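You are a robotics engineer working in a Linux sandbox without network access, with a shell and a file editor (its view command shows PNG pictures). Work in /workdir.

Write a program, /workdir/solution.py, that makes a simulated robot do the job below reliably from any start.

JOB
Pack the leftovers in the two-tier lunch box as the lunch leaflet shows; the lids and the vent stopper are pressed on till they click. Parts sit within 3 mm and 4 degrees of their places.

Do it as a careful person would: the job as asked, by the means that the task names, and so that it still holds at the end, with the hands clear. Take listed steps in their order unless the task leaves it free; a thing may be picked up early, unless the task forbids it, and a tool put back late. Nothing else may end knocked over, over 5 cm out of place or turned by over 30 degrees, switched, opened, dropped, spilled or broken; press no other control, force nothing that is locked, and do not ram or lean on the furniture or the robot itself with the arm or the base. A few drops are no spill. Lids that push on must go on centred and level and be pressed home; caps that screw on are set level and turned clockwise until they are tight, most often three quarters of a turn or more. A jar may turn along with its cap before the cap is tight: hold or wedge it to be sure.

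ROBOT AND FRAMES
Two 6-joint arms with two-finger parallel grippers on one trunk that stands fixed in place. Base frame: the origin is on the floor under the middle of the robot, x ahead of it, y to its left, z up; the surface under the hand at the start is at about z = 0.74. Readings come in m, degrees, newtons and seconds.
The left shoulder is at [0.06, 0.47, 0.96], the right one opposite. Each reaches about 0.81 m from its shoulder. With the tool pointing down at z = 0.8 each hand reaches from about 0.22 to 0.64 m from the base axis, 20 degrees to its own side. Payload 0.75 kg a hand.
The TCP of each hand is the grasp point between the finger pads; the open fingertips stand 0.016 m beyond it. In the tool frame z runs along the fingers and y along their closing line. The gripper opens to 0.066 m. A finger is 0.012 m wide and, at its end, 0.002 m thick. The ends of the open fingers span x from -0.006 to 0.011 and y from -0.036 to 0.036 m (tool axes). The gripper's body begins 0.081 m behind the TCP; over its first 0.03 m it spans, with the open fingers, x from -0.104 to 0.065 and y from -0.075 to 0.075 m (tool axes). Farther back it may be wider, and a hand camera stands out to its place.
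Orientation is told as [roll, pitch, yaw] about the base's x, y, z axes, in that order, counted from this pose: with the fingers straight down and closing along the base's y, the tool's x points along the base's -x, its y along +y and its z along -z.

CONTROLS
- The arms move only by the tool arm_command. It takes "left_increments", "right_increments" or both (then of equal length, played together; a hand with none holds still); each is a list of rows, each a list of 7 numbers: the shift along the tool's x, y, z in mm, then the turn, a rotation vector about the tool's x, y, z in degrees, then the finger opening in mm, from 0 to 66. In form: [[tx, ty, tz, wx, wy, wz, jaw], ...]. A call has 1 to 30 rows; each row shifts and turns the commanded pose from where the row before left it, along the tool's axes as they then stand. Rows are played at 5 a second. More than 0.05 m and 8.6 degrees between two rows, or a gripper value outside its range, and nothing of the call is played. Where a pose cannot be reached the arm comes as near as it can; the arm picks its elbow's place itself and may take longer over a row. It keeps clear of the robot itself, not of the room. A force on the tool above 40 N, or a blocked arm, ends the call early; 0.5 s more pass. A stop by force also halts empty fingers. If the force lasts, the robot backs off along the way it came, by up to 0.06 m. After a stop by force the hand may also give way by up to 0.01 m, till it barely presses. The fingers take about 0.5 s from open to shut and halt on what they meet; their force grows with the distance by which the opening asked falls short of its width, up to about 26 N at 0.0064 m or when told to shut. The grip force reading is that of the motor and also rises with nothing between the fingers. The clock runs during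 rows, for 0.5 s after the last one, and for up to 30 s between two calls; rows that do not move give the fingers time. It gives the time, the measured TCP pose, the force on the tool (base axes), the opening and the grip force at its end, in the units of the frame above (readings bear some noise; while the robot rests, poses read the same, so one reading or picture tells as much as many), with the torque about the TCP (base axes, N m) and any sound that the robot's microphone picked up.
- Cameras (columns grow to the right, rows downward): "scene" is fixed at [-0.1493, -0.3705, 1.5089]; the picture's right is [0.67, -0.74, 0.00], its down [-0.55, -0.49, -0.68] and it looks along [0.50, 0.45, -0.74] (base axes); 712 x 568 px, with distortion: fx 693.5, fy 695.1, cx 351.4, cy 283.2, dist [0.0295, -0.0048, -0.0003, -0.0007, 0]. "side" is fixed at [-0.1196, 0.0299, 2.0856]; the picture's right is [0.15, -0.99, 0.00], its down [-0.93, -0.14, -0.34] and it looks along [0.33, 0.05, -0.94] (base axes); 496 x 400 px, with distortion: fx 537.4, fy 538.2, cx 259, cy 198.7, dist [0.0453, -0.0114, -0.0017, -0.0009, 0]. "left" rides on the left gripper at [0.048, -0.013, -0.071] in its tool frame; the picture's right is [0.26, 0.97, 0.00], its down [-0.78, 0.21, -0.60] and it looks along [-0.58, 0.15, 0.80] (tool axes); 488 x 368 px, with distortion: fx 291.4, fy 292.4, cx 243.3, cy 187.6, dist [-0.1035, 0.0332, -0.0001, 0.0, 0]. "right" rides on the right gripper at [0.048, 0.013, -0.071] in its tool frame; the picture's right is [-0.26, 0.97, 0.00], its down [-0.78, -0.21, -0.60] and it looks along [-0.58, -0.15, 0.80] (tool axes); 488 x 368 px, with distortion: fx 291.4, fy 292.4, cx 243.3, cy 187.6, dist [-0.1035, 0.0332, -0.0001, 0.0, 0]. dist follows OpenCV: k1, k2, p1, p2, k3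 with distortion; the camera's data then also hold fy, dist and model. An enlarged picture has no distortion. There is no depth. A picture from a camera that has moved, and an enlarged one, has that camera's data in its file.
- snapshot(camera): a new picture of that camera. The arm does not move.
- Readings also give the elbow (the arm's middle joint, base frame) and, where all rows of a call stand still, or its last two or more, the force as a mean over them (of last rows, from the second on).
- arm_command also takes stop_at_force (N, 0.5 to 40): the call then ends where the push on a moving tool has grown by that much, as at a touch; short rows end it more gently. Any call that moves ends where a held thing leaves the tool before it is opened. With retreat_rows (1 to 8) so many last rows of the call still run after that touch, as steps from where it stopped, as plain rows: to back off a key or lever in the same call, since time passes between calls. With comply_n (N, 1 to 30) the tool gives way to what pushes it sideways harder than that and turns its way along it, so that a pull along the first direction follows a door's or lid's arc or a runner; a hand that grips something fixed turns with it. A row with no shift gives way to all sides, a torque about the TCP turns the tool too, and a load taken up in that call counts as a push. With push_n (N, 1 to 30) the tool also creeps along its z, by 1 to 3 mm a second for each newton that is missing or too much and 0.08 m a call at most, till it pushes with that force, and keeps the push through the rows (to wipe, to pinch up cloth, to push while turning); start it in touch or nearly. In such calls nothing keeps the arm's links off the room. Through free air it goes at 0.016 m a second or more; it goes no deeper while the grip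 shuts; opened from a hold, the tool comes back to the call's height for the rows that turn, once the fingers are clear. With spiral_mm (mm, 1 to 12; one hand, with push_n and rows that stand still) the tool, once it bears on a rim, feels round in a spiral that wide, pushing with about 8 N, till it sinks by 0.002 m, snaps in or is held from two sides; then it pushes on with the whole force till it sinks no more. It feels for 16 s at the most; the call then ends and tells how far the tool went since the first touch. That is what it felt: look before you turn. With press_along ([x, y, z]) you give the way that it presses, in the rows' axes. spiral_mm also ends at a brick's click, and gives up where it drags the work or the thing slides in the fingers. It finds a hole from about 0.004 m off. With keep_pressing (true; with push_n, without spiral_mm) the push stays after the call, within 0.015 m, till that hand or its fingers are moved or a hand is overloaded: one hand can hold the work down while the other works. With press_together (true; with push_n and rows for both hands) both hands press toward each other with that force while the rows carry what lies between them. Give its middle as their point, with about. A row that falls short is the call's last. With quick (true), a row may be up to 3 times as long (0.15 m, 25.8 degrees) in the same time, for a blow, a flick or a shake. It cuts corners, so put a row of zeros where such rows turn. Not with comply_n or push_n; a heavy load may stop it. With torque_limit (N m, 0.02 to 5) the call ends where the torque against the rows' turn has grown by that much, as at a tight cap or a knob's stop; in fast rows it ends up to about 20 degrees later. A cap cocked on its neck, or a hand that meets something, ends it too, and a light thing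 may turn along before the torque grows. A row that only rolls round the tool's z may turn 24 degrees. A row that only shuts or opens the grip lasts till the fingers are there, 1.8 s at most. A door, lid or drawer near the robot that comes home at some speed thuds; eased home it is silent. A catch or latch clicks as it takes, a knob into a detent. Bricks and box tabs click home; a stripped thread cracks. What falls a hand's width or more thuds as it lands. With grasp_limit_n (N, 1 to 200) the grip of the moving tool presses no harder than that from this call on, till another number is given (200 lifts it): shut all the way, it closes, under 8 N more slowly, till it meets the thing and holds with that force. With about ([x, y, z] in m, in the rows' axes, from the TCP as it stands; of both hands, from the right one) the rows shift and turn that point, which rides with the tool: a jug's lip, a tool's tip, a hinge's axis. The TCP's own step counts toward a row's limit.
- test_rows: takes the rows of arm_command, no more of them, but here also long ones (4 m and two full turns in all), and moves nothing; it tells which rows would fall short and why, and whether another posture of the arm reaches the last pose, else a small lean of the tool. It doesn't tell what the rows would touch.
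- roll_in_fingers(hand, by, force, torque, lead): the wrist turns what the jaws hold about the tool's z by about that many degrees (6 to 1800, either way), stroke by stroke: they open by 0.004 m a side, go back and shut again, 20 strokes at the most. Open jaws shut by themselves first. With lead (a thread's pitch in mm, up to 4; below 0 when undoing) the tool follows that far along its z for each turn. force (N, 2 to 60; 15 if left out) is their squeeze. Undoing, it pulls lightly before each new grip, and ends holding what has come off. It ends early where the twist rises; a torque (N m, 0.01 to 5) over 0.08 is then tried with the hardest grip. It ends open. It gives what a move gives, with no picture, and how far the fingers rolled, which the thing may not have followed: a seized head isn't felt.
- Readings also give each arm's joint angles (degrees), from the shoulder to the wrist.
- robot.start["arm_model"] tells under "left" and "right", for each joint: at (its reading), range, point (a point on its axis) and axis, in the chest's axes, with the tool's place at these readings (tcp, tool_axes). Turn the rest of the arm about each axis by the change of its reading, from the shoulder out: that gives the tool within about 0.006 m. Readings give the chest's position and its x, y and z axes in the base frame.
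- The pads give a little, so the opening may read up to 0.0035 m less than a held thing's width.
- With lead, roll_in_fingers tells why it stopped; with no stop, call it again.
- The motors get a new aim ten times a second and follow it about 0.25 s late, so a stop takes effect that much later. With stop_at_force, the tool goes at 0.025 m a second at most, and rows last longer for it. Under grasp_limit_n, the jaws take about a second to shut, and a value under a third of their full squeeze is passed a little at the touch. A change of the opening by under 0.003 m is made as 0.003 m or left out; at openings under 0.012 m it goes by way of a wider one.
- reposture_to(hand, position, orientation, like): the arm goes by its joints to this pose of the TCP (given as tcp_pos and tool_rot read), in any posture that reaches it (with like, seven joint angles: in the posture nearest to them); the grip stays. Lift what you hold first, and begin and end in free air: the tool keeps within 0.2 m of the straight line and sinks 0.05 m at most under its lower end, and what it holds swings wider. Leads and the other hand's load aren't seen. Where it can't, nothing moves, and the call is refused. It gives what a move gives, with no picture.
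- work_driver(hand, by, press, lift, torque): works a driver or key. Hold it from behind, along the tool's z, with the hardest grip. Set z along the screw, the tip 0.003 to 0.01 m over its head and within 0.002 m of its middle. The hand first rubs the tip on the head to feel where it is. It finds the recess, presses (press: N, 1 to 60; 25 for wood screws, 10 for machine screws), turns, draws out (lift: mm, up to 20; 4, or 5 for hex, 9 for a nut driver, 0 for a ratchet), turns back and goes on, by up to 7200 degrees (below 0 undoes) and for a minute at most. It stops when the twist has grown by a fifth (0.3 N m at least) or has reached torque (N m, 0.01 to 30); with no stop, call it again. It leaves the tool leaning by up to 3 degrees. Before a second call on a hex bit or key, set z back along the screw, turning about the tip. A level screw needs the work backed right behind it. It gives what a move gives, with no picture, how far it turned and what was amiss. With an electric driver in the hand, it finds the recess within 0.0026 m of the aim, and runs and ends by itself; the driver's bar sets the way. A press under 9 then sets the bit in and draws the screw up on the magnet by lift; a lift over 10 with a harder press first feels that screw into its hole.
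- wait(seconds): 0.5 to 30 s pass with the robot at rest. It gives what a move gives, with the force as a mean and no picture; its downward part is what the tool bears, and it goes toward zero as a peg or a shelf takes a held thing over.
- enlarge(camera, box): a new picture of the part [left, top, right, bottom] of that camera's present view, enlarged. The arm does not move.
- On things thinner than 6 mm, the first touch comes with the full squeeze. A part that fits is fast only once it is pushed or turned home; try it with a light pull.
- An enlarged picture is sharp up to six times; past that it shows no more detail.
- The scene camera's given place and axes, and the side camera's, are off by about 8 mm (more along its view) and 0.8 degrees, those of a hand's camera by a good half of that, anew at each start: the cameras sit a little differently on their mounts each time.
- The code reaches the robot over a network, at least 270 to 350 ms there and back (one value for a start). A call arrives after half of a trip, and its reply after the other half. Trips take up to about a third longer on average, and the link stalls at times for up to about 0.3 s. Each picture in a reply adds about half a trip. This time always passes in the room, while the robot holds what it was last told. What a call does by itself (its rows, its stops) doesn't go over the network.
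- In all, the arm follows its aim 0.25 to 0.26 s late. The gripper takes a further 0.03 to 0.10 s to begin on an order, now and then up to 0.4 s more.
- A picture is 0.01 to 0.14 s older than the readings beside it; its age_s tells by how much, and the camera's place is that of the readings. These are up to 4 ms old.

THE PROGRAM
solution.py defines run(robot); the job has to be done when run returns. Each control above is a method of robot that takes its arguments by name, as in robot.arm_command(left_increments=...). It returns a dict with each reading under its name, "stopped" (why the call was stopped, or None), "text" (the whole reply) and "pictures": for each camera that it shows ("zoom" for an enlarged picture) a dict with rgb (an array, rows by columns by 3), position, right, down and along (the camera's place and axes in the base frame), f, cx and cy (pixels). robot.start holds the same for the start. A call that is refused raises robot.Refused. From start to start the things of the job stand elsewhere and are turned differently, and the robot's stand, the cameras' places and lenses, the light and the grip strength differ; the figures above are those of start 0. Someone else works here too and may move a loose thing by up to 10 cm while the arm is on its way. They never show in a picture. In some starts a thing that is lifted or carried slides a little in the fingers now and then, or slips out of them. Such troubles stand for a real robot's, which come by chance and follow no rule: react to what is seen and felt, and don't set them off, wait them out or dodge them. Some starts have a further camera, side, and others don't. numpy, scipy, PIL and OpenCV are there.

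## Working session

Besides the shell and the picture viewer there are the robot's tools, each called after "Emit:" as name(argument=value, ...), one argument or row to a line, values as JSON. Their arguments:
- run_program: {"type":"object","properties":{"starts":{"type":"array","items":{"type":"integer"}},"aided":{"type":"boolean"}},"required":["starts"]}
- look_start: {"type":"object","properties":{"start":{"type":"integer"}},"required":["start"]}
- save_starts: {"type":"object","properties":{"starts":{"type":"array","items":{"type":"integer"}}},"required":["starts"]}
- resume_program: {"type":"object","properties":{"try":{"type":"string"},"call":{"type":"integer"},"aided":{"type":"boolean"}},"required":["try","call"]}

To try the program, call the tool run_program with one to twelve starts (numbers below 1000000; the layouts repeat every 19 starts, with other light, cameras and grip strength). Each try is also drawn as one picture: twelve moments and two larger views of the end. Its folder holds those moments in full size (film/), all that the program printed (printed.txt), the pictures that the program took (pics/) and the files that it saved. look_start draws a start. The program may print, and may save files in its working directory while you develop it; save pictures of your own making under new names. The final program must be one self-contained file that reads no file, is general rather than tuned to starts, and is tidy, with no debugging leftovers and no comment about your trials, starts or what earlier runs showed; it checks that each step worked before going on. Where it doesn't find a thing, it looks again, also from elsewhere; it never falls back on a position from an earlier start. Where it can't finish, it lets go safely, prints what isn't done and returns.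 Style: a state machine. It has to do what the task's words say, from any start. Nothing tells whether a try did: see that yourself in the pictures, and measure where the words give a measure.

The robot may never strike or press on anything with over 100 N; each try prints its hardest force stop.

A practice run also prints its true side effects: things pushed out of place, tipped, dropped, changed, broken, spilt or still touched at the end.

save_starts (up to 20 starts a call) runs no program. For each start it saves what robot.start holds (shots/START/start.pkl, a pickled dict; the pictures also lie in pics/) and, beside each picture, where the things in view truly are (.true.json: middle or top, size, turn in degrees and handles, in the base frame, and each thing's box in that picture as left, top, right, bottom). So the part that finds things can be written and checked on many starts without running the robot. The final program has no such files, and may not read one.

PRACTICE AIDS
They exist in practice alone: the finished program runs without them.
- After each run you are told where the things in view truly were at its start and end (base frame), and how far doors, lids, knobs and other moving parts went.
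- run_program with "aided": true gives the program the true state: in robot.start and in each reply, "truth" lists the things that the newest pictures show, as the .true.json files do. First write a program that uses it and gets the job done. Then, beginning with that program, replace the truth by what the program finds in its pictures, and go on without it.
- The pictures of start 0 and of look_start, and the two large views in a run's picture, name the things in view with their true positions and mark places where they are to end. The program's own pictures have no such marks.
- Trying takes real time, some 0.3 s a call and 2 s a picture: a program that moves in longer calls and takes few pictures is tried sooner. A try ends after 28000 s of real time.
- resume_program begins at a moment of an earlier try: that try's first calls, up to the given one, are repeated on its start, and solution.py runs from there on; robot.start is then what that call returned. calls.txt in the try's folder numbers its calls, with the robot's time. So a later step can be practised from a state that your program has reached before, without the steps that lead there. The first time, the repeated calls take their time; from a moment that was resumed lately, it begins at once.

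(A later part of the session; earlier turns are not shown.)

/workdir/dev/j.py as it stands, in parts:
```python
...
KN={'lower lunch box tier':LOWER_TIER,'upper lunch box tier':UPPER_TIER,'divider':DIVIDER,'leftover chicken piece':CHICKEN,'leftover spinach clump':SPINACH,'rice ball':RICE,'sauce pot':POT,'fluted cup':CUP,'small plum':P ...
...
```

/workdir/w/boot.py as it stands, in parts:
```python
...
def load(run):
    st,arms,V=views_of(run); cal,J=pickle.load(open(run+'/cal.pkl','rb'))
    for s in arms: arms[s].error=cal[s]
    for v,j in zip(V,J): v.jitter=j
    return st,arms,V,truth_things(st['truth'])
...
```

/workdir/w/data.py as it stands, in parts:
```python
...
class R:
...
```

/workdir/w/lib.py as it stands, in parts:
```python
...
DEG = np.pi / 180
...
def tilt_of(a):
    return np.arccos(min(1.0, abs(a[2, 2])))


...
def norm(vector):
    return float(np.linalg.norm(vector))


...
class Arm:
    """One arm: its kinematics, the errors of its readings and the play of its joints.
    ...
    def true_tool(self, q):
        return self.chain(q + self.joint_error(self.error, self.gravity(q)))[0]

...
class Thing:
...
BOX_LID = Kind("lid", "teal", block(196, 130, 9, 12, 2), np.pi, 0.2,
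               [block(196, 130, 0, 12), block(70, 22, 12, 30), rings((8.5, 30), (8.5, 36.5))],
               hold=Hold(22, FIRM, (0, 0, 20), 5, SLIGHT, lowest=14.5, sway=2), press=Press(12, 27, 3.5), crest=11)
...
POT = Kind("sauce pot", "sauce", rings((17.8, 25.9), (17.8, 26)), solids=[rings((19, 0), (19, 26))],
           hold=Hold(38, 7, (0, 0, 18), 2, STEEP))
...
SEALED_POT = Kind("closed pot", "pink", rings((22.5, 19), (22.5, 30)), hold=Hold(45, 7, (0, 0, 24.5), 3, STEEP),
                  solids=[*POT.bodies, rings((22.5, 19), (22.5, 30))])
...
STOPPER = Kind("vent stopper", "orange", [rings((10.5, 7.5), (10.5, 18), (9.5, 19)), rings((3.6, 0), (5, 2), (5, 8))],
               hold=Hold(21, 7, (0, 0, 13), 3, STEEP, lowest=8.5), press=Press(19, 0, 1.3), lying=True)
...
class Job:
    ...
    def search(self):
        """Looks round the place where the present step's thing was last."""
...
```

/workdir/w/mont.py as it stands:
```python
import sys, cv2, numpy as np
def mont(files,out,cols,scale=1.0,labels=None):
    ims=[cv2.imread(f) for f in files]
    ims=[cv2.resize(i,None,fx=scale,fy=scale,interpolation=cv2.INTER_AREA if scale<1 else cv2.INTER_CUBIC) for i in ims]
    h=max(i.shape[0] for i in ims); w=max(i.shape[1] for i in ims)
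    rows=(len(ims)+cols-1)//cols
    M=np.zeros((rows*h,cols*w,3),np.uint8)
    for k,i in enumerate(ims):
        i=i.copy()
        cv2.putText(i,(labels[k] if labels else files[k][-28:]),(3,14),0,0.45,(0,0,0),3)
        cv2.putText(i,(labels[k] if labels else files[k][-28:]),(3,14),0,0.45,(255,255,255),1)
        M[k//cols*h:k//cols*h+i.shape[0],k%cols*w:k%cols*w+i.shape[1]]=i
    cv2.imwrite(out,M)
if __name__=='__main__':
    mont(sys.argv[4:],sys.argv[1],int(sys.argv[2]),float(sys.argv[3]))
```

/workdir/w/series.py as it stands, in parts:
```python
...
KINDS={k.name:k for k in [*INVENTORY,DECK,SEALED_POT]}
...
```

```bash
cd /workdir && python3 w/mont.py w/a.png 3 0.7 runs/025_start22/ov/{0045,0052,0054,0068,0116,0122}.jpg; python3 - <<'E'
import pickle
st,log=pickle.load(open('runs/025_start22/log.pkl','rb'))
last=None
for i,(n,k,r,p) in enumerate(log[44:140],44):
    d=[t for t in r.get('truth') or [] if t['name']=='divider']
    v=[(t['centre'],t['yaw'],t['tilt']) for t in d if abs(t['centre'][0]-.462)>.003 or abs(t['centre'][1]-.529)>.003]
    if v!=last and n=='arm_command' and (i<70 or i>117): print(i+1,v,r['left_tcp_pos'],r['left_gripper_force'])
    last=v
E
```

```text
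50 [([0.319, 0.513, 0.776], -90.0, 0)] [0.2963, 0.5134, 0.7918] 33.1
51 [([0.402, 0.141, 0.923], -91.0, 15)] [0.3788, 0.1421, 0.9513] 33.3
53 [([0.402, 0.14, 0.817], -91.0, 13)] [0.3786, 0.1426, 0.8439] 32.7
55 [([0.4, 0.14, 0.806], -91.0, 13)] [0.3768, 0.1424, 0.8326] 33.2
56 [([0.4, 0.141, 0.806], -91.0, 13)] [0.3767, 0.1434, 0.8327] 32.8
57 [([0.401, 0.14, 0.806], -91.0, 12)] [0.3774, 0.1428, 0.833] 33.1
58 [([0.401, 0.14, 0.808], -91.0, 12)] [0.3778, 0.1425, 0.8347] 33.8
59 [([0.402, 0.14, 0.808], -91.0, 12)] [0.3783, 0.1426, 0.8349] 33.2
60 [([0.399, 0.141, 0.806], -91.0, 12)] [0.3763, 0.1439, 0.8325] 32.5
61 [([0.4, 0.141, 0.8], -91.0, 12)] [0.3767, 0.1438, 0.8263] 33.4
62 [([0.401, 0.139, 0.789], -91.0, 22)] [0.3808, 0.1424, 0.8197] 32.9
63 [([0.4, 0.139, 0.787], -91.0, 24)] [0.3808, 0.1422, 0.8183] 32.9
64 [([0.396, 0.141, 0.81], -91.0, 25)] [0.3763, 0.1433, 0.8417] 33.3
65 [([0.392, 0.142, 0.921], -91.0, 25)] [0.3718, 0.1444, 0.9526] 33.3
67 [([0.396, 0.139, 0.808], -91.0, 25)] [0.376, 0.1419, 0.8396] 33.1
69 [([0.397, 0.139, 0.801], -91.0, 24)] [0.3775, 0.1419, 0.8321] 32.8
70 [([0.397, 0.138, 0.801], -90.0, 24)] [0.3765, 0.1411, 0.8314] 33.0
119 [([0.391, 0.137, 0.789], -93.0, 26)] [0.371, 0.1423, 0.8196] 33.1
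120 [([0.389, 0.138, 0.804], -93.0, 27)] [0.3686, 0.1431, 0.8345] 32.7
121 [([0.294, 0.517, 0.859], -91.0, 27), ([0.461, 0.597, 0.762], -102.0, 0)] [0.2753, 0.5179, 0.8912] 33.1
123 [([0.318, 0.512, 0.773], -92.0, 3), ([0.465, 0.597, 0.762], -102.0, 0)] [0.2932, 0.5153, 0.7907] 33.3
124 [([0.312, 0.51, 0.794], -92.0, 3), ([0.465, 0.597, 0.762], -102.0, 0)] [0.287, 0.5129, 0.8121] 33.8
126 [([0.298, 0.517, 0.871], -91.0, 3), ([0.465, 0.597, 0.762], -102.0, 0)] [0.2739, 0.5171, 0.8896] 32.9
128 [([0.326, 0.513, 0.773], -92.0, 2), ([0.465, 0.597, 0.762], -102.0, 0)] [0.3006, 0.516, 0.7901] 32.7
130 [([0.328, 0.513, 0.773], -92.0, 1), ([0.465, 0.597, 0.762], -102.0, 0)] [0.303, 0.5167, 0.7897] 32.9
131 [([0.329, 0.514, 0.773], -92.0, 1), ([0.465, 0.597, 0.762], -102.0, 0)] [0.3043, 0.5172, 0.7897] 33.2
132 [([0.33, 0.514, 0.773], -93.0, 1), ([0.465, 0.597, 0.762], -102.0, 0)] [0.3047, 0.5176, 0.7897] 33.3
134 [([0.33, 0.514, 0.773], -93.0, 1), ([0.466, 0.597, 0.762], -102.0, 0)] [0.3048, 0.5177, 0.7899] 32.7
136 [([0.331, 0.514, 0.773], -93.0, 1), ([0.466, 0.597, 0.762], -102.0, 0)] [0.3058, 0.5178, 0.7897] 33.1
137 [([0.332, 0.514, 0.773], -93.0, 1), ([0.466, 0.597, 0.762], -102.0, 0)] [0.3061, 0.5179, 0.7898] 32.9
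138 [([0.332, 0.514, 0.773], -93.0, 0), ([0.466, 0.597, 0.762], -102.0, 0)] [0.3058, 0.5182, 0.79] 0.0
```

View /workdir/w/a.png

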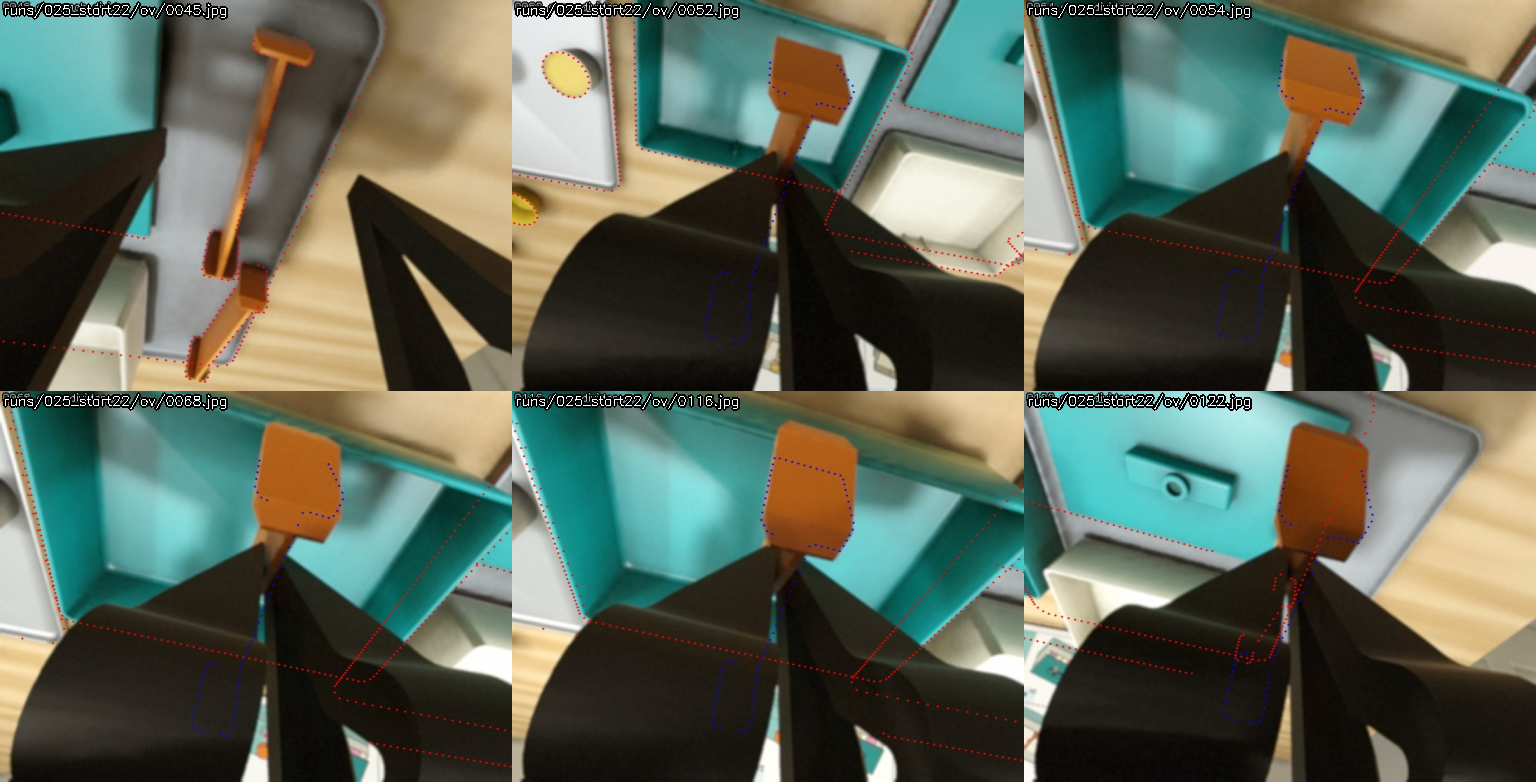

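```bash
cd /workdir && cat w/series.py | head -60; sed -n '/^def fit(/,/^def /p' src/40_vision.py; sed -n '/^class Belief/,/^def fit/p' src/40_vision.py; cat > w/t65.py <<'E'
import re,glob,collections,numpy as np
D=collections.defaultdict(list)
for f in sorted(glob.glob('runs/02[345]_*/dev.txt')):
    kind=None
    for l in open(f):
        m=re.match(r'> carry (.*) call (\d+)',l)
        if m: kind,n=m.groups()
        m=re.match(r'  load q([\d.]+) seen([\d.]+) \((.*)\|(.*)\)',l)
        if m: D[kind].append((float(m[1]),float(m[2]),np.array(m[3].split(),float),np.array(m[4].split(),float),f[5:-8],n))
for k,v in D.items():
    q=np.array([x[0] for x in v]); print(k,len(v),'q pct',np.percentile(q,[0,2,5,25,50]).round(2),'seen',np.percentile([x[1] for x in v],[0,50]).round(2),'max shift',np.abs([x[2] for x in v]).max(0),'rot',np.abs([x[3] for x in v]).max(0))
    print('    low:',sorted({(x[4][2:],x[5],x[0]) for x in v if x[0]<.7 and x[4]!='025_start22'})[:12])
E
python3 w/t65.py
```

```text
"""Offline replay of look series saved by dev/j.py."""
from data import *
KINDS={k.name:k for k in [*INVENTORY,DECK,SEALED_POT]}
def thing_of(p):
    t=Thing(KINDS[p[0]],p[1].copy()); t.packed,_,t.inspected=p[2:5]; return t
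class Run:
    def __init__(s,run):
        s.run=run; s.start,s.log=pickle.load(open(run+'/log.pkl','rb')); s.series=pickle.load(open(run+'/series.pkl','rb'))
        s.files=[f for f in sorted(glob.glob(run+'/pics/*.png'),key=lambda f:int(os.path.basename(f).split('_')[0])) if not os.path.basename(f).startswith('000')]
        r=R(); r.start=s.start; s.robot=r; s.arms={k:Arm(r,k) for k in('left','right')}
    def pic(s,i):
        f=s.files[i-1]; j=json.load(open(f[:-3]+'json')); j['rgb']=cv2.imread(f)[:,:,::-1].copy(); return j
    def setup(s,S):
        arm=s.arms[S['side']]
        for k,v in S['arm'].items(): setattr(arm,k,np.copy(v) if v.ndim else float(v))
        sc=Scene(); sc.things[:]=[thing_of(p) for p in S['things']]; sc.missing=[]
        arm.load,arm.held=(Thing(KINDS[S['load'][0]],np.eye(4)),S['load'][1].copy()) if S['load'] else (None,None)
        e=Eyes(s.robot,sc); T=sc.things
        s.box=T[S['box']] if S['box'] is not None else None; s.thing=arm.load or (T[S['thing']] if S['thing'] is not None else None)
        return arm,sc,e,{T[i]:d for i,d in S['doubts'].items()}
    def replay(s,S,error=None,doubts=None):
        arm,sc,e,d=s.setup(S); e.begin(arm,doubts(s,d) if doubts else d,S['error'] if error is None else error)
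        for l in S['looks']:
            arm.q,arm.gap=l['q'],l['gap']; e.picture=lambda a,part=None: s.pic(l['pic']); e.look(); yield e,l
def true_pose(truth,t,near=None):
    kind=POT if t.kind is SEALED_POT else t.kind
    c=[u for u in truth or [] if KN.get(u['name']) is kind]
    if not c: return None
    u=min(c,key=lambda u:norm(np.array(u['centre'])-t.middle))
    if norm(np.array(u['centre'])-t.middle)>.03: return None
    yaw=u['yaw']*DEG+(np.pi/2 if kind is DIVIDER else 0)
    yaw=yaw_of(t.pose)+wrap(yaw-yaw_of(t.pose),np.pi) if kind.period else yaw_of(t.pose)
    return flat_pose(*u['centre'][:2],u['centre'][2]-kind.size[2]/2,yaw)
def fit(thing, views, spread, reaches=(12, 6, 3, 3), frame=None):
    """Draws a thing onto its edges and returns the agreement."""
    beliefs = [Belief([thing], spread, frame)]
    for reach in reaches:
        sightings = [Sighting(view, thing, reach) for view in views]
        adjust(sightings, beliefs, blur=max(1.0, reach / 3), rounds=2)
    return agreement(sightings)


def patches(views, kind, rest, middle, radius, covers=(), cover_score=0.0):
class Belief:
    """By how much some things that move as one may be off their poses, along and about the axes of a frame."""

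    def __init__(self, things, spread, frame=None):
        self.expected = {thing: thing.pose for thing in things}
        self.spread, self.offset = spread, np.zeros(6)
        self.frame = pose(things[0].middle) if frame is None else frame

    def move(self, step):
        self.offset = self.offset + step
        for thing, expected in self.expected.items():
            thing.pose = self.frame @ small_pose(self.offset) @ inverse(self.frame) @ expected


JITTER = np.r_[[0.3 * MM] * 3, [0.06 * DEG] * 3]


def adjust(sightings, beliefs, arms=(), blur=1.0, rounds=3):
    """Moves the things that have a belief, and the calibration of the arms, till the outlines lie on the edges."""
    sightings = [s for s in sightings if len(s.points) > 3]
    views = [view for view in dict.fromkeys(s.view for s in sightings) if view.arm in arms]
    views = views if len(views) > 1 else []
    owners = {thing: belief for belief in beliefs for thing in belief.expected}
    columns, size = {}, 0
    for group, width in ((beliefs, 6), (arms, 16), (views, 6), (sightings, 1)):
        for member in group:
            columns[member] = np.arange(size, size + width)
            size += width
    for _ in range(rounds):
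        spread, offset = np.ones(size), np.zeros(size)
        for belief in beliefs:
            spread[columns[belief]], offset[columns[belief]] = belief.spread, belief.offset
        for arm in arms:
            spread[columns[arm]], offset[columns[arm]] = arm.spread, arm.error - arm.expected
        for view in views:
            spread[columns[view]], offset[columns[view]] = JITTER, view.jitter
        levers = {view: view.arm.camera_levers(view.q, view.load) for view in {s.view for s in sightings}}
        normal, pull = np.zeros((size, size)), np.zeros(size)
        for s in sightings:
            miss, world, gradient = s.misses()
            noise = s.noise(gradient, blur)
            spread[columns[s]], offset[columns[s]] = noise, s.swell
            parts = {s: np.ones((len(miss), 1))}
            if s.thing in owners:
                belief = owners[s.thing]
                pivot, axes = apply(belief.frame, belief.offset[:3]), belief.frame[:3, :3]
                parts[belief] = np.c_[gradient @ axes, np.cross(world - pivot, gradient) @ axes]
            moved = -np.c_[gradient, np.cross(world - s.view.camera[:3, 3], gradient)]
            if s.view in views:
                parts[s.view] = moved
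            if s.view.arm in arms:
                parts[s.view.arm] = moved @ levers[s.view]
            jacobian, index = np.hstack(list(parts.values())), np.concatenate([columns[member] for member in parts])
            # Neighbouring edges err alike, so a long outline counts for less than its length.
            weight = min(1.0, 3 / np.sqrt(len(miss))) / (noise ** 2 + 0.5 * miss ** 2)
            normal[np.ix_(index, index)] += jacobian.T @ (jacobian * weight[:, None])
            pull[index] += jacobian.T @ (weight * miss)
        spread = np.maximum(spread, 1e-9)
        step = -spread * np.linalg.solve(normal * np.outer(spread, spread) + np.eye(size),
                                         pull * spread + offset / spread)
        for belief in beliefs:
            belief.move(step[columns[belief]])
        for arm in arms:
            arm.error = arm.error + step[columns[arm]]
        for view in views:
            view.jitter += step[columns[view]]
        for s in sightings:
            s.swell += step[columns[s]][0]


def leeway(shift, height=0.0, yaw=0.0, tilt=0.0):
    """Spread of a pose from mm and degrees."""
    return np.r_[shift * MM, shift * MM, height * MM, tilt * DEG, tilt * DEG, yaw * DEG]


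def agreement(sightings):
    """Share of the visible outline that lies on edges, and how many whole outlines are visible."""
    return (sum(s.agreeing() for s in sightings) / max(1, sum(s.visible for s in sightings)),
            sum(s.seen for s in sightings))


def fit(thing, views, spread, reaches=(12, 6, 3, 3), frame=None):
divider 89 q pct [0.24 0.42 0.48 0.89 1.  ] seen [0.32 0.37] max shift [2.9 3.4 6.4] rot [3.6 9.4 2. ]
    low: []
chicken piece 128 q pct [0.23 0.52 0.57 0.71 0.82] seen [0.69 0.8 ] max shift [2.1 1.5 5. ] rot [0.  0.  2.1]
    low: [('3_start11', '155', 0.69), ('3_start14', '168', 0.68), ('3_start15', '93', 0.61), ('3_start17', '133', 0.6), ('3_start18', '89', 0.56), ('3_start3', '89', 0.69), ('3_start5', '114', 0.57), ('3_start5', '442', 0.68), ('3_start8', '95', 0.64), ('3_start9', '100', 0.61), ('5_start20', '135', 0.23), ('5_start21', '117', 0.62)]
spinach clump 94 q pct [0.61 0.64 0.67 0.81 0.9 ] seen [0.65 0.7 ] max shift [1.9 0.8 3.8] rot [0. 0. 0.]
    low: [('3_start13', '242', 0.69), ('3_start15', '280', 0.65), ('3_start15', '316', 0.67), ('5_start19', '248', 0.61), ('5_start21', '510', 0.64), ('5_start24', '309', 0.61), ('5_start24', '341', 0.69), ('5_start26', '293', 0.69), ('5_start27', '293', 0.66)]
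rice ball 108 q pct [0.53 0.58 0.61 0.81 0.9 ] seen [0.71 0.75] max shift [1.9 0.9 4.2] rot [0. 0. 0.]
    low: [('3_start13', '371', 0.61), ('3_start13', '451', 0.53), ('3_start15', '392', 0.63), ('3_start17', '447', 0.69), ('3_start17', '484', 0.58), ('3_start17', '526', 0.6), ('3_start18', '383', 0.62), ('3_start18', '383', 0.65), ('3_start8', '281', 0.59), ('3_start8', '347', 0.57), ('3_start9', '424', 0.64), ('5_start19', '376', 0.64)]
upper tier 58 q pct [0.   0.   0.   0.   0.07] seen [0.   0.01] max shift [3.  0.5 1.3] rot [0.6 0.4 0.4]
    low: [('3_start14', '358', 0.0), ('3_start15', '497', 0.22), ('3_start15', '497', 0.38), ('3_start18', '419', 0.0), ('3_start3', '457', 0.12), ('3_start3', '457', 0.15), ('3_start8', '439', 0.67), ('3_start9', '588', 0.0), ('4_start10', '51', 0.67), ('4_start12', '52', 0.0), ('4_start2', '65', 0.0), ('4_start6', '51', 0.07)]
sauce pot 106 q pct [0.73 0.83 0.85 0.94 0.98] seen [0.7  0.74] max shift [2.1 0.8 3.5] rot [0. 0. 0.]
    low: []
pot lid 102 q pct [0.56 0.63 0.67 0.8  0.92] seen [0.74 0.77] max shift [2.  0.9 6.5] rot [0. 0. 0.]
    low: [('3_start15', '766', 0.67), ('3_start8', '727', 0.56), ('3_start8', '727', 0.68), ('3_start8', '754', 0.68), ('3_start8', '840', 0.6), ('3_start8', '840', 0.68), ('5_start21', '971', 0.65), ('5_start27', '1056', 0.64), ('5_start27', '838', 0.63)]
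closed pot 20 q pct [0.65 0.7  0.77 0.8  0.94] seen [0.75 0.77] max shift [1.7 0.5 1.7] rot [0. 0. 0.]
    low: [('5_start27', '1128', 0.65)]
fluted cup 124 q pct [0.43 0.46 0.52 0.66 0.77] seen [0.74 0.78] max shift [4.2 0.7 3. ] rot [0. 0. 0.]
    low: [('3_start11', '892', 0.64), ('3_start13', '1029', 0.56), ('3_start13', '1061', 0.66), ('3_start13', '989', 0.61), ('3_start15', '824', 0.47), ('3_start15', '865', 0.69), ('3_start3', '894', 0.68), ('3_start3', '925', 0.65), ('3_start3', '925', 0.66), ('3_start8', '1016', 0.69), ('3_start8', '952', 0.56), ('3_start9', '1110', 0.62)]
plum 115 q pct [0.73 0.79 0.84 0.93 0.98] seen [0.64 0.7 ] max shift [1.9 0.8 3.1] rot [0. 0. 0.]
    low: []
lid 28 q pct [0.72 0.74 0.75 0.88 0.98] seen [0.14 0.2 ] max shift [4.1 0.6 4.6] rot [1.3 0.6 0.5]
    low: []
vent stopper 48 q pct [0.65 0.91 0.93 1.   1.  ] seen [0.51 0.57] max shift [2.3 0.8 2.4] rot [0. 0. 0.]
    low: [('3_start13', '1279', 0.65)]
```

```bash
cd /workdir && cat > w/t66.py <<'E'
"""true tilt / height of the load at the last carry look vs belief"""
from series import *
import re
for run in sys.argv[1:]:
    if not os.path.exists(run+'/series.pkl'): continue
    st,log=pickle.load(open(run+'/log.pkl','rb')); SS=pickle.load(open(run+'/series.pkl','rb')); r=R(); r.start=st; arms={k:Arm(r,k) for k in('left','right')}
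    txt=open(run+'/dev.txt').read(); out=[]; n=0
    for S in SS:
        if S['state']!='carry' or not S['looks'] or not S['load']: continue
        l=S['looks'][-1]; a=arms[S['side']]; a.error=S['arm']['error']; kind=KINDS[S['load'][0]]
        t=Thing(kind,a.true_tool(l['q'])@S['load'][1]); k=POT if kind is SEALED_POT else kind
        c=[u for u in l['truth'] or [] if KN.get(u['name']) is k or u['name']=={BOX_LID:'lunch box lid',STOPPER:'vent stopper'}.get(k)]
        if not c: continue
        u=min(c,key=lambda u:norm(np.array(u['centre'])-t.middle)); d=(np.array(u['centre'])-t.middle)*1e3
        if norm(d)>40: continue
        n+=1; m=re.search(r'  load (q.*)\n  look %d '%l['n'],txt)
        if abs(u['tilt']-tilt_of(t.pose)/DEG)>4.5 or abs(d[2])>4.5: out.append('   %s call %d tilt %s (bel %.0f) dz %.1f  %s'%(kind.name,l['n'],u['tilt'],tilt_of(t.pose)/DEG,d[2],m and m[1]))
    print(run,n); [print(o) for o in out]
E
python3 w/t66.py runs/02[1345]_* 2>&1 | cut -c1-150
```

```text
runs/021_start0 22
   rice ball call 446 tilt 23 (bel 0) dz 5.0  q0.89 seen0.73 (0.8 0.3 -4.1|0.0 -0.0 -0.0) gap 39.4
   plum call 1031 tilt 6 (bel 0) dz -1.4  q0.15 seen0.69 (-0.0 0.1 2.4|0.0 0.0 0.0) gap 28.8
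runs/021_start11 30
runs/021_start12 17
   divider call 508 tilt 0 (bel 0) dz 4.7  q1.00 seen0.35 (-0.9 0.1 0.6|0.3 0.2 0.7) gap 1.8
runs/021_start13 24
runs/021_start16 23
runs/021_start2 24
   divider call 481 tilt 179 (bel 0) dz 0.2  q0.81 seen0.64 (0.3 0.3 0.6|0.4 -0.4 -0.1) gap 2.9
   divider call 511 tilt 175 (bel 1) dz 7.0  q0.88 seen0.34 (-1.0 0.1 2.7|0.8 -0.9 -0.4) gap 1.8
   divider call 522 tilt 175 (bel 0) dz 4.7  q1.00 seen0.29 (-1.3 0.2 4.1|1.1 -1.3 -0.5) gap 1.8
   divider call 536 tilt 176 (bel 0) dz 6.2  q1.00 seen0.29 (-1.7 0.2 4.5|1.3 -1.5 -0.5) gap 1.8
   plum call 1040 tilt 38 (bel 0) dz 2.9  q0.53 seen0.72 (-1.1 -0.1 2.2|0.0 -0.0 0.0) gap 29.8
runs/021_start3 22
runs/021_start4 27
   rice ball call 401 tilt 0 (bel 0) dz -4.5  q0.76 seen0.71 (-2.0 0.6 0.7|-0.0 0.0 0.0) gap 39.5
   plum call 1121 tilt 108 (bel 1) dz -1.0  q0.45 seen0.73 (0.6 0.1 1.0|-0.0 -0.0 0.0) gap 29.8
   plum call 1125 tilt 107 (bel 1) dz 2.2  q0.71 seen0.72 (0.8 -0.2 -0.1|-0.0 -0.0 -0.0) gap 29.8
   plum call 1158 tilt 107 (bel 1) dz -3.6  q1.00 seen0.67 (-0.7 0.3 0.9|-0.0 -0.0 0.0) gap 28.3
   plum call 1176 tilt 107 (bel 0) dz -0.3  q0.98 seen0.67 (-0.8 0.2 1.0|0.0 -0.0 -0.0) gap 28.3
   plum call 1406 tilt 139 (bel 0) dz -0.2  q0.74 seen0.67 (-0.7 0.3 1.5|0.0 0.0 -0.0) gap 27.9
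runs/021_start9 26
runs/023_start11 25
runs/023_start13 24
runs/023_start14 17
runs/023_start15 16
   plum call 970 tilt 6 (bel 0) dz -1.7  q0.87 seen0.69 (-0.3 -0.2 1.5|0.0 0.0 0.0) gap 28.7
runs/023_start17 20
runs/023_start18 17
runs/023_start3 25
runs/023_start5 17
runs/023_start8 25
runs/023_start9 19
runs/024_start1 5
runs/024_start10 7
runs/024_start12 5
runs/024_start2 7
runs/024_start6 7
runs/024_start8 6
runs/025_start19 24
runs/025_start20 3
runs/025_start21 24
   divider call 766 tilt 179 (bel 1) dz 1.9  q1.00 seen0.63 (-0.3 0.6 -0.5|-0.8 -0.4 -0.3) gap 3.0
   divider call 794 tilt 180 (bel 0) dz 0.9  q1.00 seen0.34 (-0.2 0.0 1.3|0.5 0.1 0.3) gap 1.9
   plum call 1248 tilt 18 (bel 0) dz 1.3  q1.00 seen0.70 (0.6 -0.0 -0.3|-0.0 0.0 -0.0) gap 28.9
runs/025_start22 10
   divider call 54 tilt 13 (bel 2) dz -10.4  q0.59 seen0.37 (-0.6 0.8 -1.0|-1.6 2.4 0.1) gap 1.8
   divider call 68 tilt 25 (bel 1) dz -17.6  q0.42 seen0.38 (-1.2 1.4 -3.7|-2.5 3.5 0.2) gap 1.8
   divider call 82 tilt 26 (bel 0) dz -21.1  q0.49 seen0.39 (-2.1 1.9 -5.6|-3.1 5.0 0.1) gap 1.8
   divider call 93 tilt 27 (bel 0) dz -23.4  q0.60 seen0.40 (-2.3 2.3 -6.4|-3.4 6.2 -0.4) gap 1.8
   divider call 103 tilt 26 (bel 1) dz -24.7  q0.65 seen0.44 (-2.6 2.8 -5.5|-3.2 7.5 -0.9) gap 1.8
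   divider call 116 tilt 27 (bel 1) dz -25.0  q0.49 seen0.52 (-2.5 3.2 -5.3|-3.3 8.6 -1.2) gap 1.8
   divider call 122 tilt 27 (bel 0) dz -25.1  q0.50 seen0.51 (-2.4 3.4 -4.9|-3.4 9.2 -1.3) gap 1.8
   divider call 129 tilt 2 (bel 3) dz -13.0  q0.95 seen0.39 (2.0 3.2 2.8|-2.3 8.2 -2.0) gap 1.8
runs/025_start24 25
runs/025_start25 27
runs/025_start26 29
   spinach clump call 211 tilt 5 (bel 0) dz -2.4  q0.96 seen0.72 (0.3 -0.5 3.8|0.0 0.0 -0.0) gap 30.0
   upper tier call 453 tilt 1 (bel 0) dz -6.4  q0.00 seen0.14 (0.4 0.0 0.3|-0.0 -0.0 -0.0) gap 2.3
   upper tier call 469 tilt 1 (bel 0) dz -7.7  q0.00 seen0.14 (0.4 0.0 0.3|-0.0 0.0 0.0) gap 2.3
   upper tier call 482 tilt 1 (bel 1) dz -6.9  q0.00 seen0.14 (0.4 0.0 0.3|-0.0 0.0 0.0) gap 2.3
   upper tier call 498 tilt 1 (bel 0) dz -7.5  q0.00 seen0.14 (0.4 0.0 0.3|-0.0 -0.0 -0.0) gap 2.3
   upper tier call 515 tilt 1 (bel 0) dz -6.8  q0.00 seen0.14 (0.4 0.0 0.3|-0.0 -0.0 0.0) gap 2.3
   upper tier call 531 tilt 1 (bel 0) dz -6.9  q0.00 seen0.14 (0.4 0.0 0.3|-0.0 -0.0 0.0) gap 2.3
   upper tier call 548 tilt 0 (bel 0) dz -8.3  q0.00 seen0.14 (0.4 0.0 0.3|0.0 -0.0 0.0) gap 2.3
   plum call 986 tilt 108 (bel 0) dz -2.7  q0.93 seen0.71 (0.4 0.3 0.4|-0.0 -0.0 0.0) gap 30.0
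runs/025_start27 32
runs/025_start28 3
```

```bash
cd /workdir && for f in runs/02[1345]_*/dev.txt; do awk -v f=$(basename $(dirname $f)) '/^> (set_down|press)/{k=$2" "$3} /JAM/{printf "%s %s %s\n", f, k, $0}' $f; done | grep -v 025_start22 | cut -c1-130; echo; for s in 19 21 24 25 26 27; do echo "== $s"; grep -E "AUDIT|SETBACK|MISSES|EXC|STOPPED|REFUSED" runs/025_start$s/dev.txt | cut -c1-150; grep RESULT runs/025_start$s/dev.txt | awk '{printf "%s%s ", substr($2,1,3), $(NF-2)}'; echo; done; python3 w/fin.py runs/025_start{19,21,24,25,26,27}
```

```text
021_start11 set_down chicken   JAM 196 entry 45 (1.0 -0.2 7.0|-0.0 -0.1 0.2) F [-7.   4.  -0.6]
021_start11 set_down fluted   JAM 893 entry 25 (0.1 -0.4 6.6|-0.2 -0.3 -0.1) F [-0.1 -0.4 -0.4]
021_start2 set_down divider   JAM 517 entry 49 (-0.4 -0.6 16.5|-0.3 -0.1 0.1) F [-2.4  3.  -0.2]
021_start2 set_down divider   JAM 531 entry 51 (0.3 -1.5 10.9|-0.5 -0.3 0.2) F [-1.4  1.9  5.6]
021_start2 set_down fluted   JAM 852 entry 25 (0.4 0.4 6.6|0.2 -0.1 0.2) F [ 0.2 -0.6  0.3]
021_start4 set_down plum   JAM 1000 entry 27 (0.3 0.6 4.2|0.2 -0.1 -0.0) F [-3.8 -7.3 -1.5]
021_start4 set_down plum   JAM 1171 entry 27 (1.1 1.3 4.1|0.4 -0.2 -0.1) F [ 3.3  6.1 -0.4]
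023_start13 set_down vent   JAM 1291 entry 5 (-1.1 0.8 12.7|-0.4 -0.1 -0.1) F [-0.4 -1.2  2.2]
023_start17 set_down pot   JAM 944 entry 7 (-0.1 0.6 10.7|0.4 -0.2 0.1) F [-3.3 -4.4 -0.1]
025_start26 set_down upper   JAM 464 entry 11 (1.1 -0.5 5.3|-0.2 -0.4 0.1) F [-2.   1.9  3.4]
025_start26 set_down upper   JAM 477 entry 11 (1.1 -0.8 5.3|-0.3 -0.5 0.0) F [-1.8 -0.5  9.4]
025_start26 set_down upper   JAM 493 entry 13 (0.9 -0.8 5.2|-0.4 -0.5 -0.0) F [-2.7  2.8  7.1]
025_start26 set_down upper   JAM 510 entry 13 (1.4 -0.9 5.0|-0.4 -0.5 0.0) F [0.2 0.  7.8]
025_start26 set_down upper   JAM 526 entry 13 (1.0 -0.3 4.9|-0.2 -0.3 0.1) F [-0.3 -0.7 10.8]
025_start26 set_down upper   JAM 542 entry 13 (1.1 -1.0 5.2|-0.4 -0.6 -0.1) F [-3.1  0.7  4.2]
025_start26 set_down upper   JAM 552 entry 11 (1.4 0.0 7.3|0.0 -0.5 -0.0) F [-1.4 -0.3  6.1]

== 19
  MISSES chicken piece 0.00 0.88 [ 232.32 -160.54  755.09] [[0.395, 0.181, 0.755], [0.253, -0.101, 0.755]]
  SETBACK 1 approach chicken piece -> search call 186
  MISSES sauce pot 0.00 1.00 [394.71 179.09 811.73] [[0.395, 0.181, 0.811], [0.384, -0.106, 0.757]]
div0 chi0 chi0 spi0 spi1 ric0 ric0 upp0 div0 sau0 sau0 pot0 clo0 pot0 clo0 flu0 flu0 plu0 plu0 lid0 ven0 
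== 21
  STOPPED stopped in row 4 (left hand): the held thing left the tool; the commanded pose is now the measured one
  EXC Interrupted  ['grasp', 'move', 'follow', 'play']
  SETBACK 1 grasp chicken piece -> recover call 202
  SETBACK 2 dropped chicken piece -> search call 207
  STOPPED stopped in row 4 (left hand): the held thing left the tool; the commanded pose is now the measured one
  EXC Interrupted  ['grasp', 'move', 'follow', 'play']
  SETBACK 3 grasp chicken piece -> recover call 259
  SETBACK 4 dropped chicken piece -> search call 264
  STOPPED stopped in row 5 (right hand): the held thing left the tool; the commanded pose is now the measured one
  EXC Interrupted  ['carry', 'close_in', 'travel', 'follow', 'play']
  SETBACK 1 carry chicken piece -> recover call 355
  SETBACK 2 dropped chicken piece -> search call 360
  MISSES sauce pot 0.00 1.00 [388.25 132.94 811.53] [[0.394, 0.132, 0.811], [0.384, -0.156, 0.757]]
  STOPPED stopped in row 13 (right hand): the held thing left the tool; the commanded pose is now the measured one
  EXC Interrupted  ['carry', 'close_in', 'travel', 'follow', 'play']
  SETBACK 1 carry plum -> recover call 1216
  SETBACK 2 dropped plum -> search call 1221
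div0 chi4 chi2 spi0 spi0 ric0 ric1 upp0 div0 sau0 sau0 pot0 clo0 pot0 clo0 flu0 flu0 plu3 plu0 lid0 ven0 
== 24
  MISSES sauce pot 0.00 1.00 [428.35 174.6  812.47] [[0.384, -0.038, 0.757], [0.422, 0.174, 0.811]]
div0 chi0 chi0 spi0 spi0 ric0 ric0 upp0 div0 sau0 sau0 pot0 clo0 pot0 clo0 flu0 flu1 plu0 plu0 lid0 ven0 
== 25
  MISSES lower tier 0.00 0.55 [376.64 130.69 767.8 ] [[0.435, 0.144, 0.767]]
  SETBACK 1 preview divider -> find_box call 40
div0 chi0 chi2 spi0 spi1 ric0 ric1 upp0 div0 sau0 sau0 pot0 clo1 pot0 clo3 flu0 flu0 plu0 plu0 lid0 ven0 
== 26
  SETBACK 1 set_down upper tier -> put_back call 543
  MISSES sauce pot 0.00 1.00 [406.16 274.6  812.03] [[0.463, 0.274, 0.811], [0.401, 0.277, 0.811]]
  STOPPED stopped in row 6 (right hand): the held thing left the tool; the commanded pose is now the measured one
  EXC Interrupted  ['carry', 'close_in', 'move', 'follow', 'play']
  SETBACK 1 carry plum -> recover call 950
  SETBACK 2 dropped plum -> search call 955
div0 chi1 chi0 spi4 spi0 ric0 ric0 upp0 div0 sau0 sau0 pot0 clo0 pot0 clo0 flu0 flu1 plu0 plu1 lid0 ven0 
== 27
  MISSES sauce pot 0.00 0.88 [409.67 172.77 811.22] [[0.404, 0.174, 0.811], [0.421, -0.112, 0.757]]
  MISSES sauce pot 0.00 1.00 [410.06 172.58 811.24] [[0.405, 0.173, 0.811], [0.421, -0.112, 0.757]]
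div0 chi2 chi1 spi1 spi1 ric1 ric1 upp0 div0 sau1 sau0 pot0 clo3 pot0 clo2 flu0 flu0 plu0 plu0 lid0 ven0 
025_start19 div:0.0 chi:1.2 chi:1.2 spi*3.4 spi:1.2 ric:0.5 ric:0.5 upp:1.0 div2:1.0 sau:1.8 sau:1.5 flu:2.5 flu:0.6 plu:1.5 plu:0.6
025_start21 div:1.0 chi:1.2 chi:0.5 spi:1.2 spi:0.5 ric:1.7 ric:1.8 upp:1.0 div2:1.0 sau:0.7 sau:0.2 flu:1.8 flu:0.7 plu:1.8 plu:0.7
025_start24 div:1.0 chi:2.1/2 chi:0.8 spi:2.2 spi:1.2 ric:1.3 ric:0.8 upp:1.0 div2:1.0 sau:1.2 sau:0.3 flu:0.8 flu:1.2 plu:2.1 plu:0.2
025_start25 div:0.0 chi:2.3 chi:2.1 spi:2.3 spi:1.3 ric:0.2 ric:1.7 upp:0.0 div2:1.0 sau:1.2 sau:1.3 flu:2.3 flu:1.1 plu:1.0 plu:0.3
025_start26 div:1.0 chi:1.5 chi:1.9 spi:2.4 spi:1.4 ric:0.8 ric:0.7 upp:1.0 div2:1.0 sau:0.5 sau:0.9 flu:1.4 flu:1.4 plu:0.5 plu:1.4
025_start27 div:0.0 chi:0.5 chi:1.8 spi:2.4 spi:1.7 ric:1.4 ric:1.7 upp:0.0 div2:1.0 sau:1.8 sau:1.6 flu:1.6 flu:1.7 plu:0.6 plu:0.5
```

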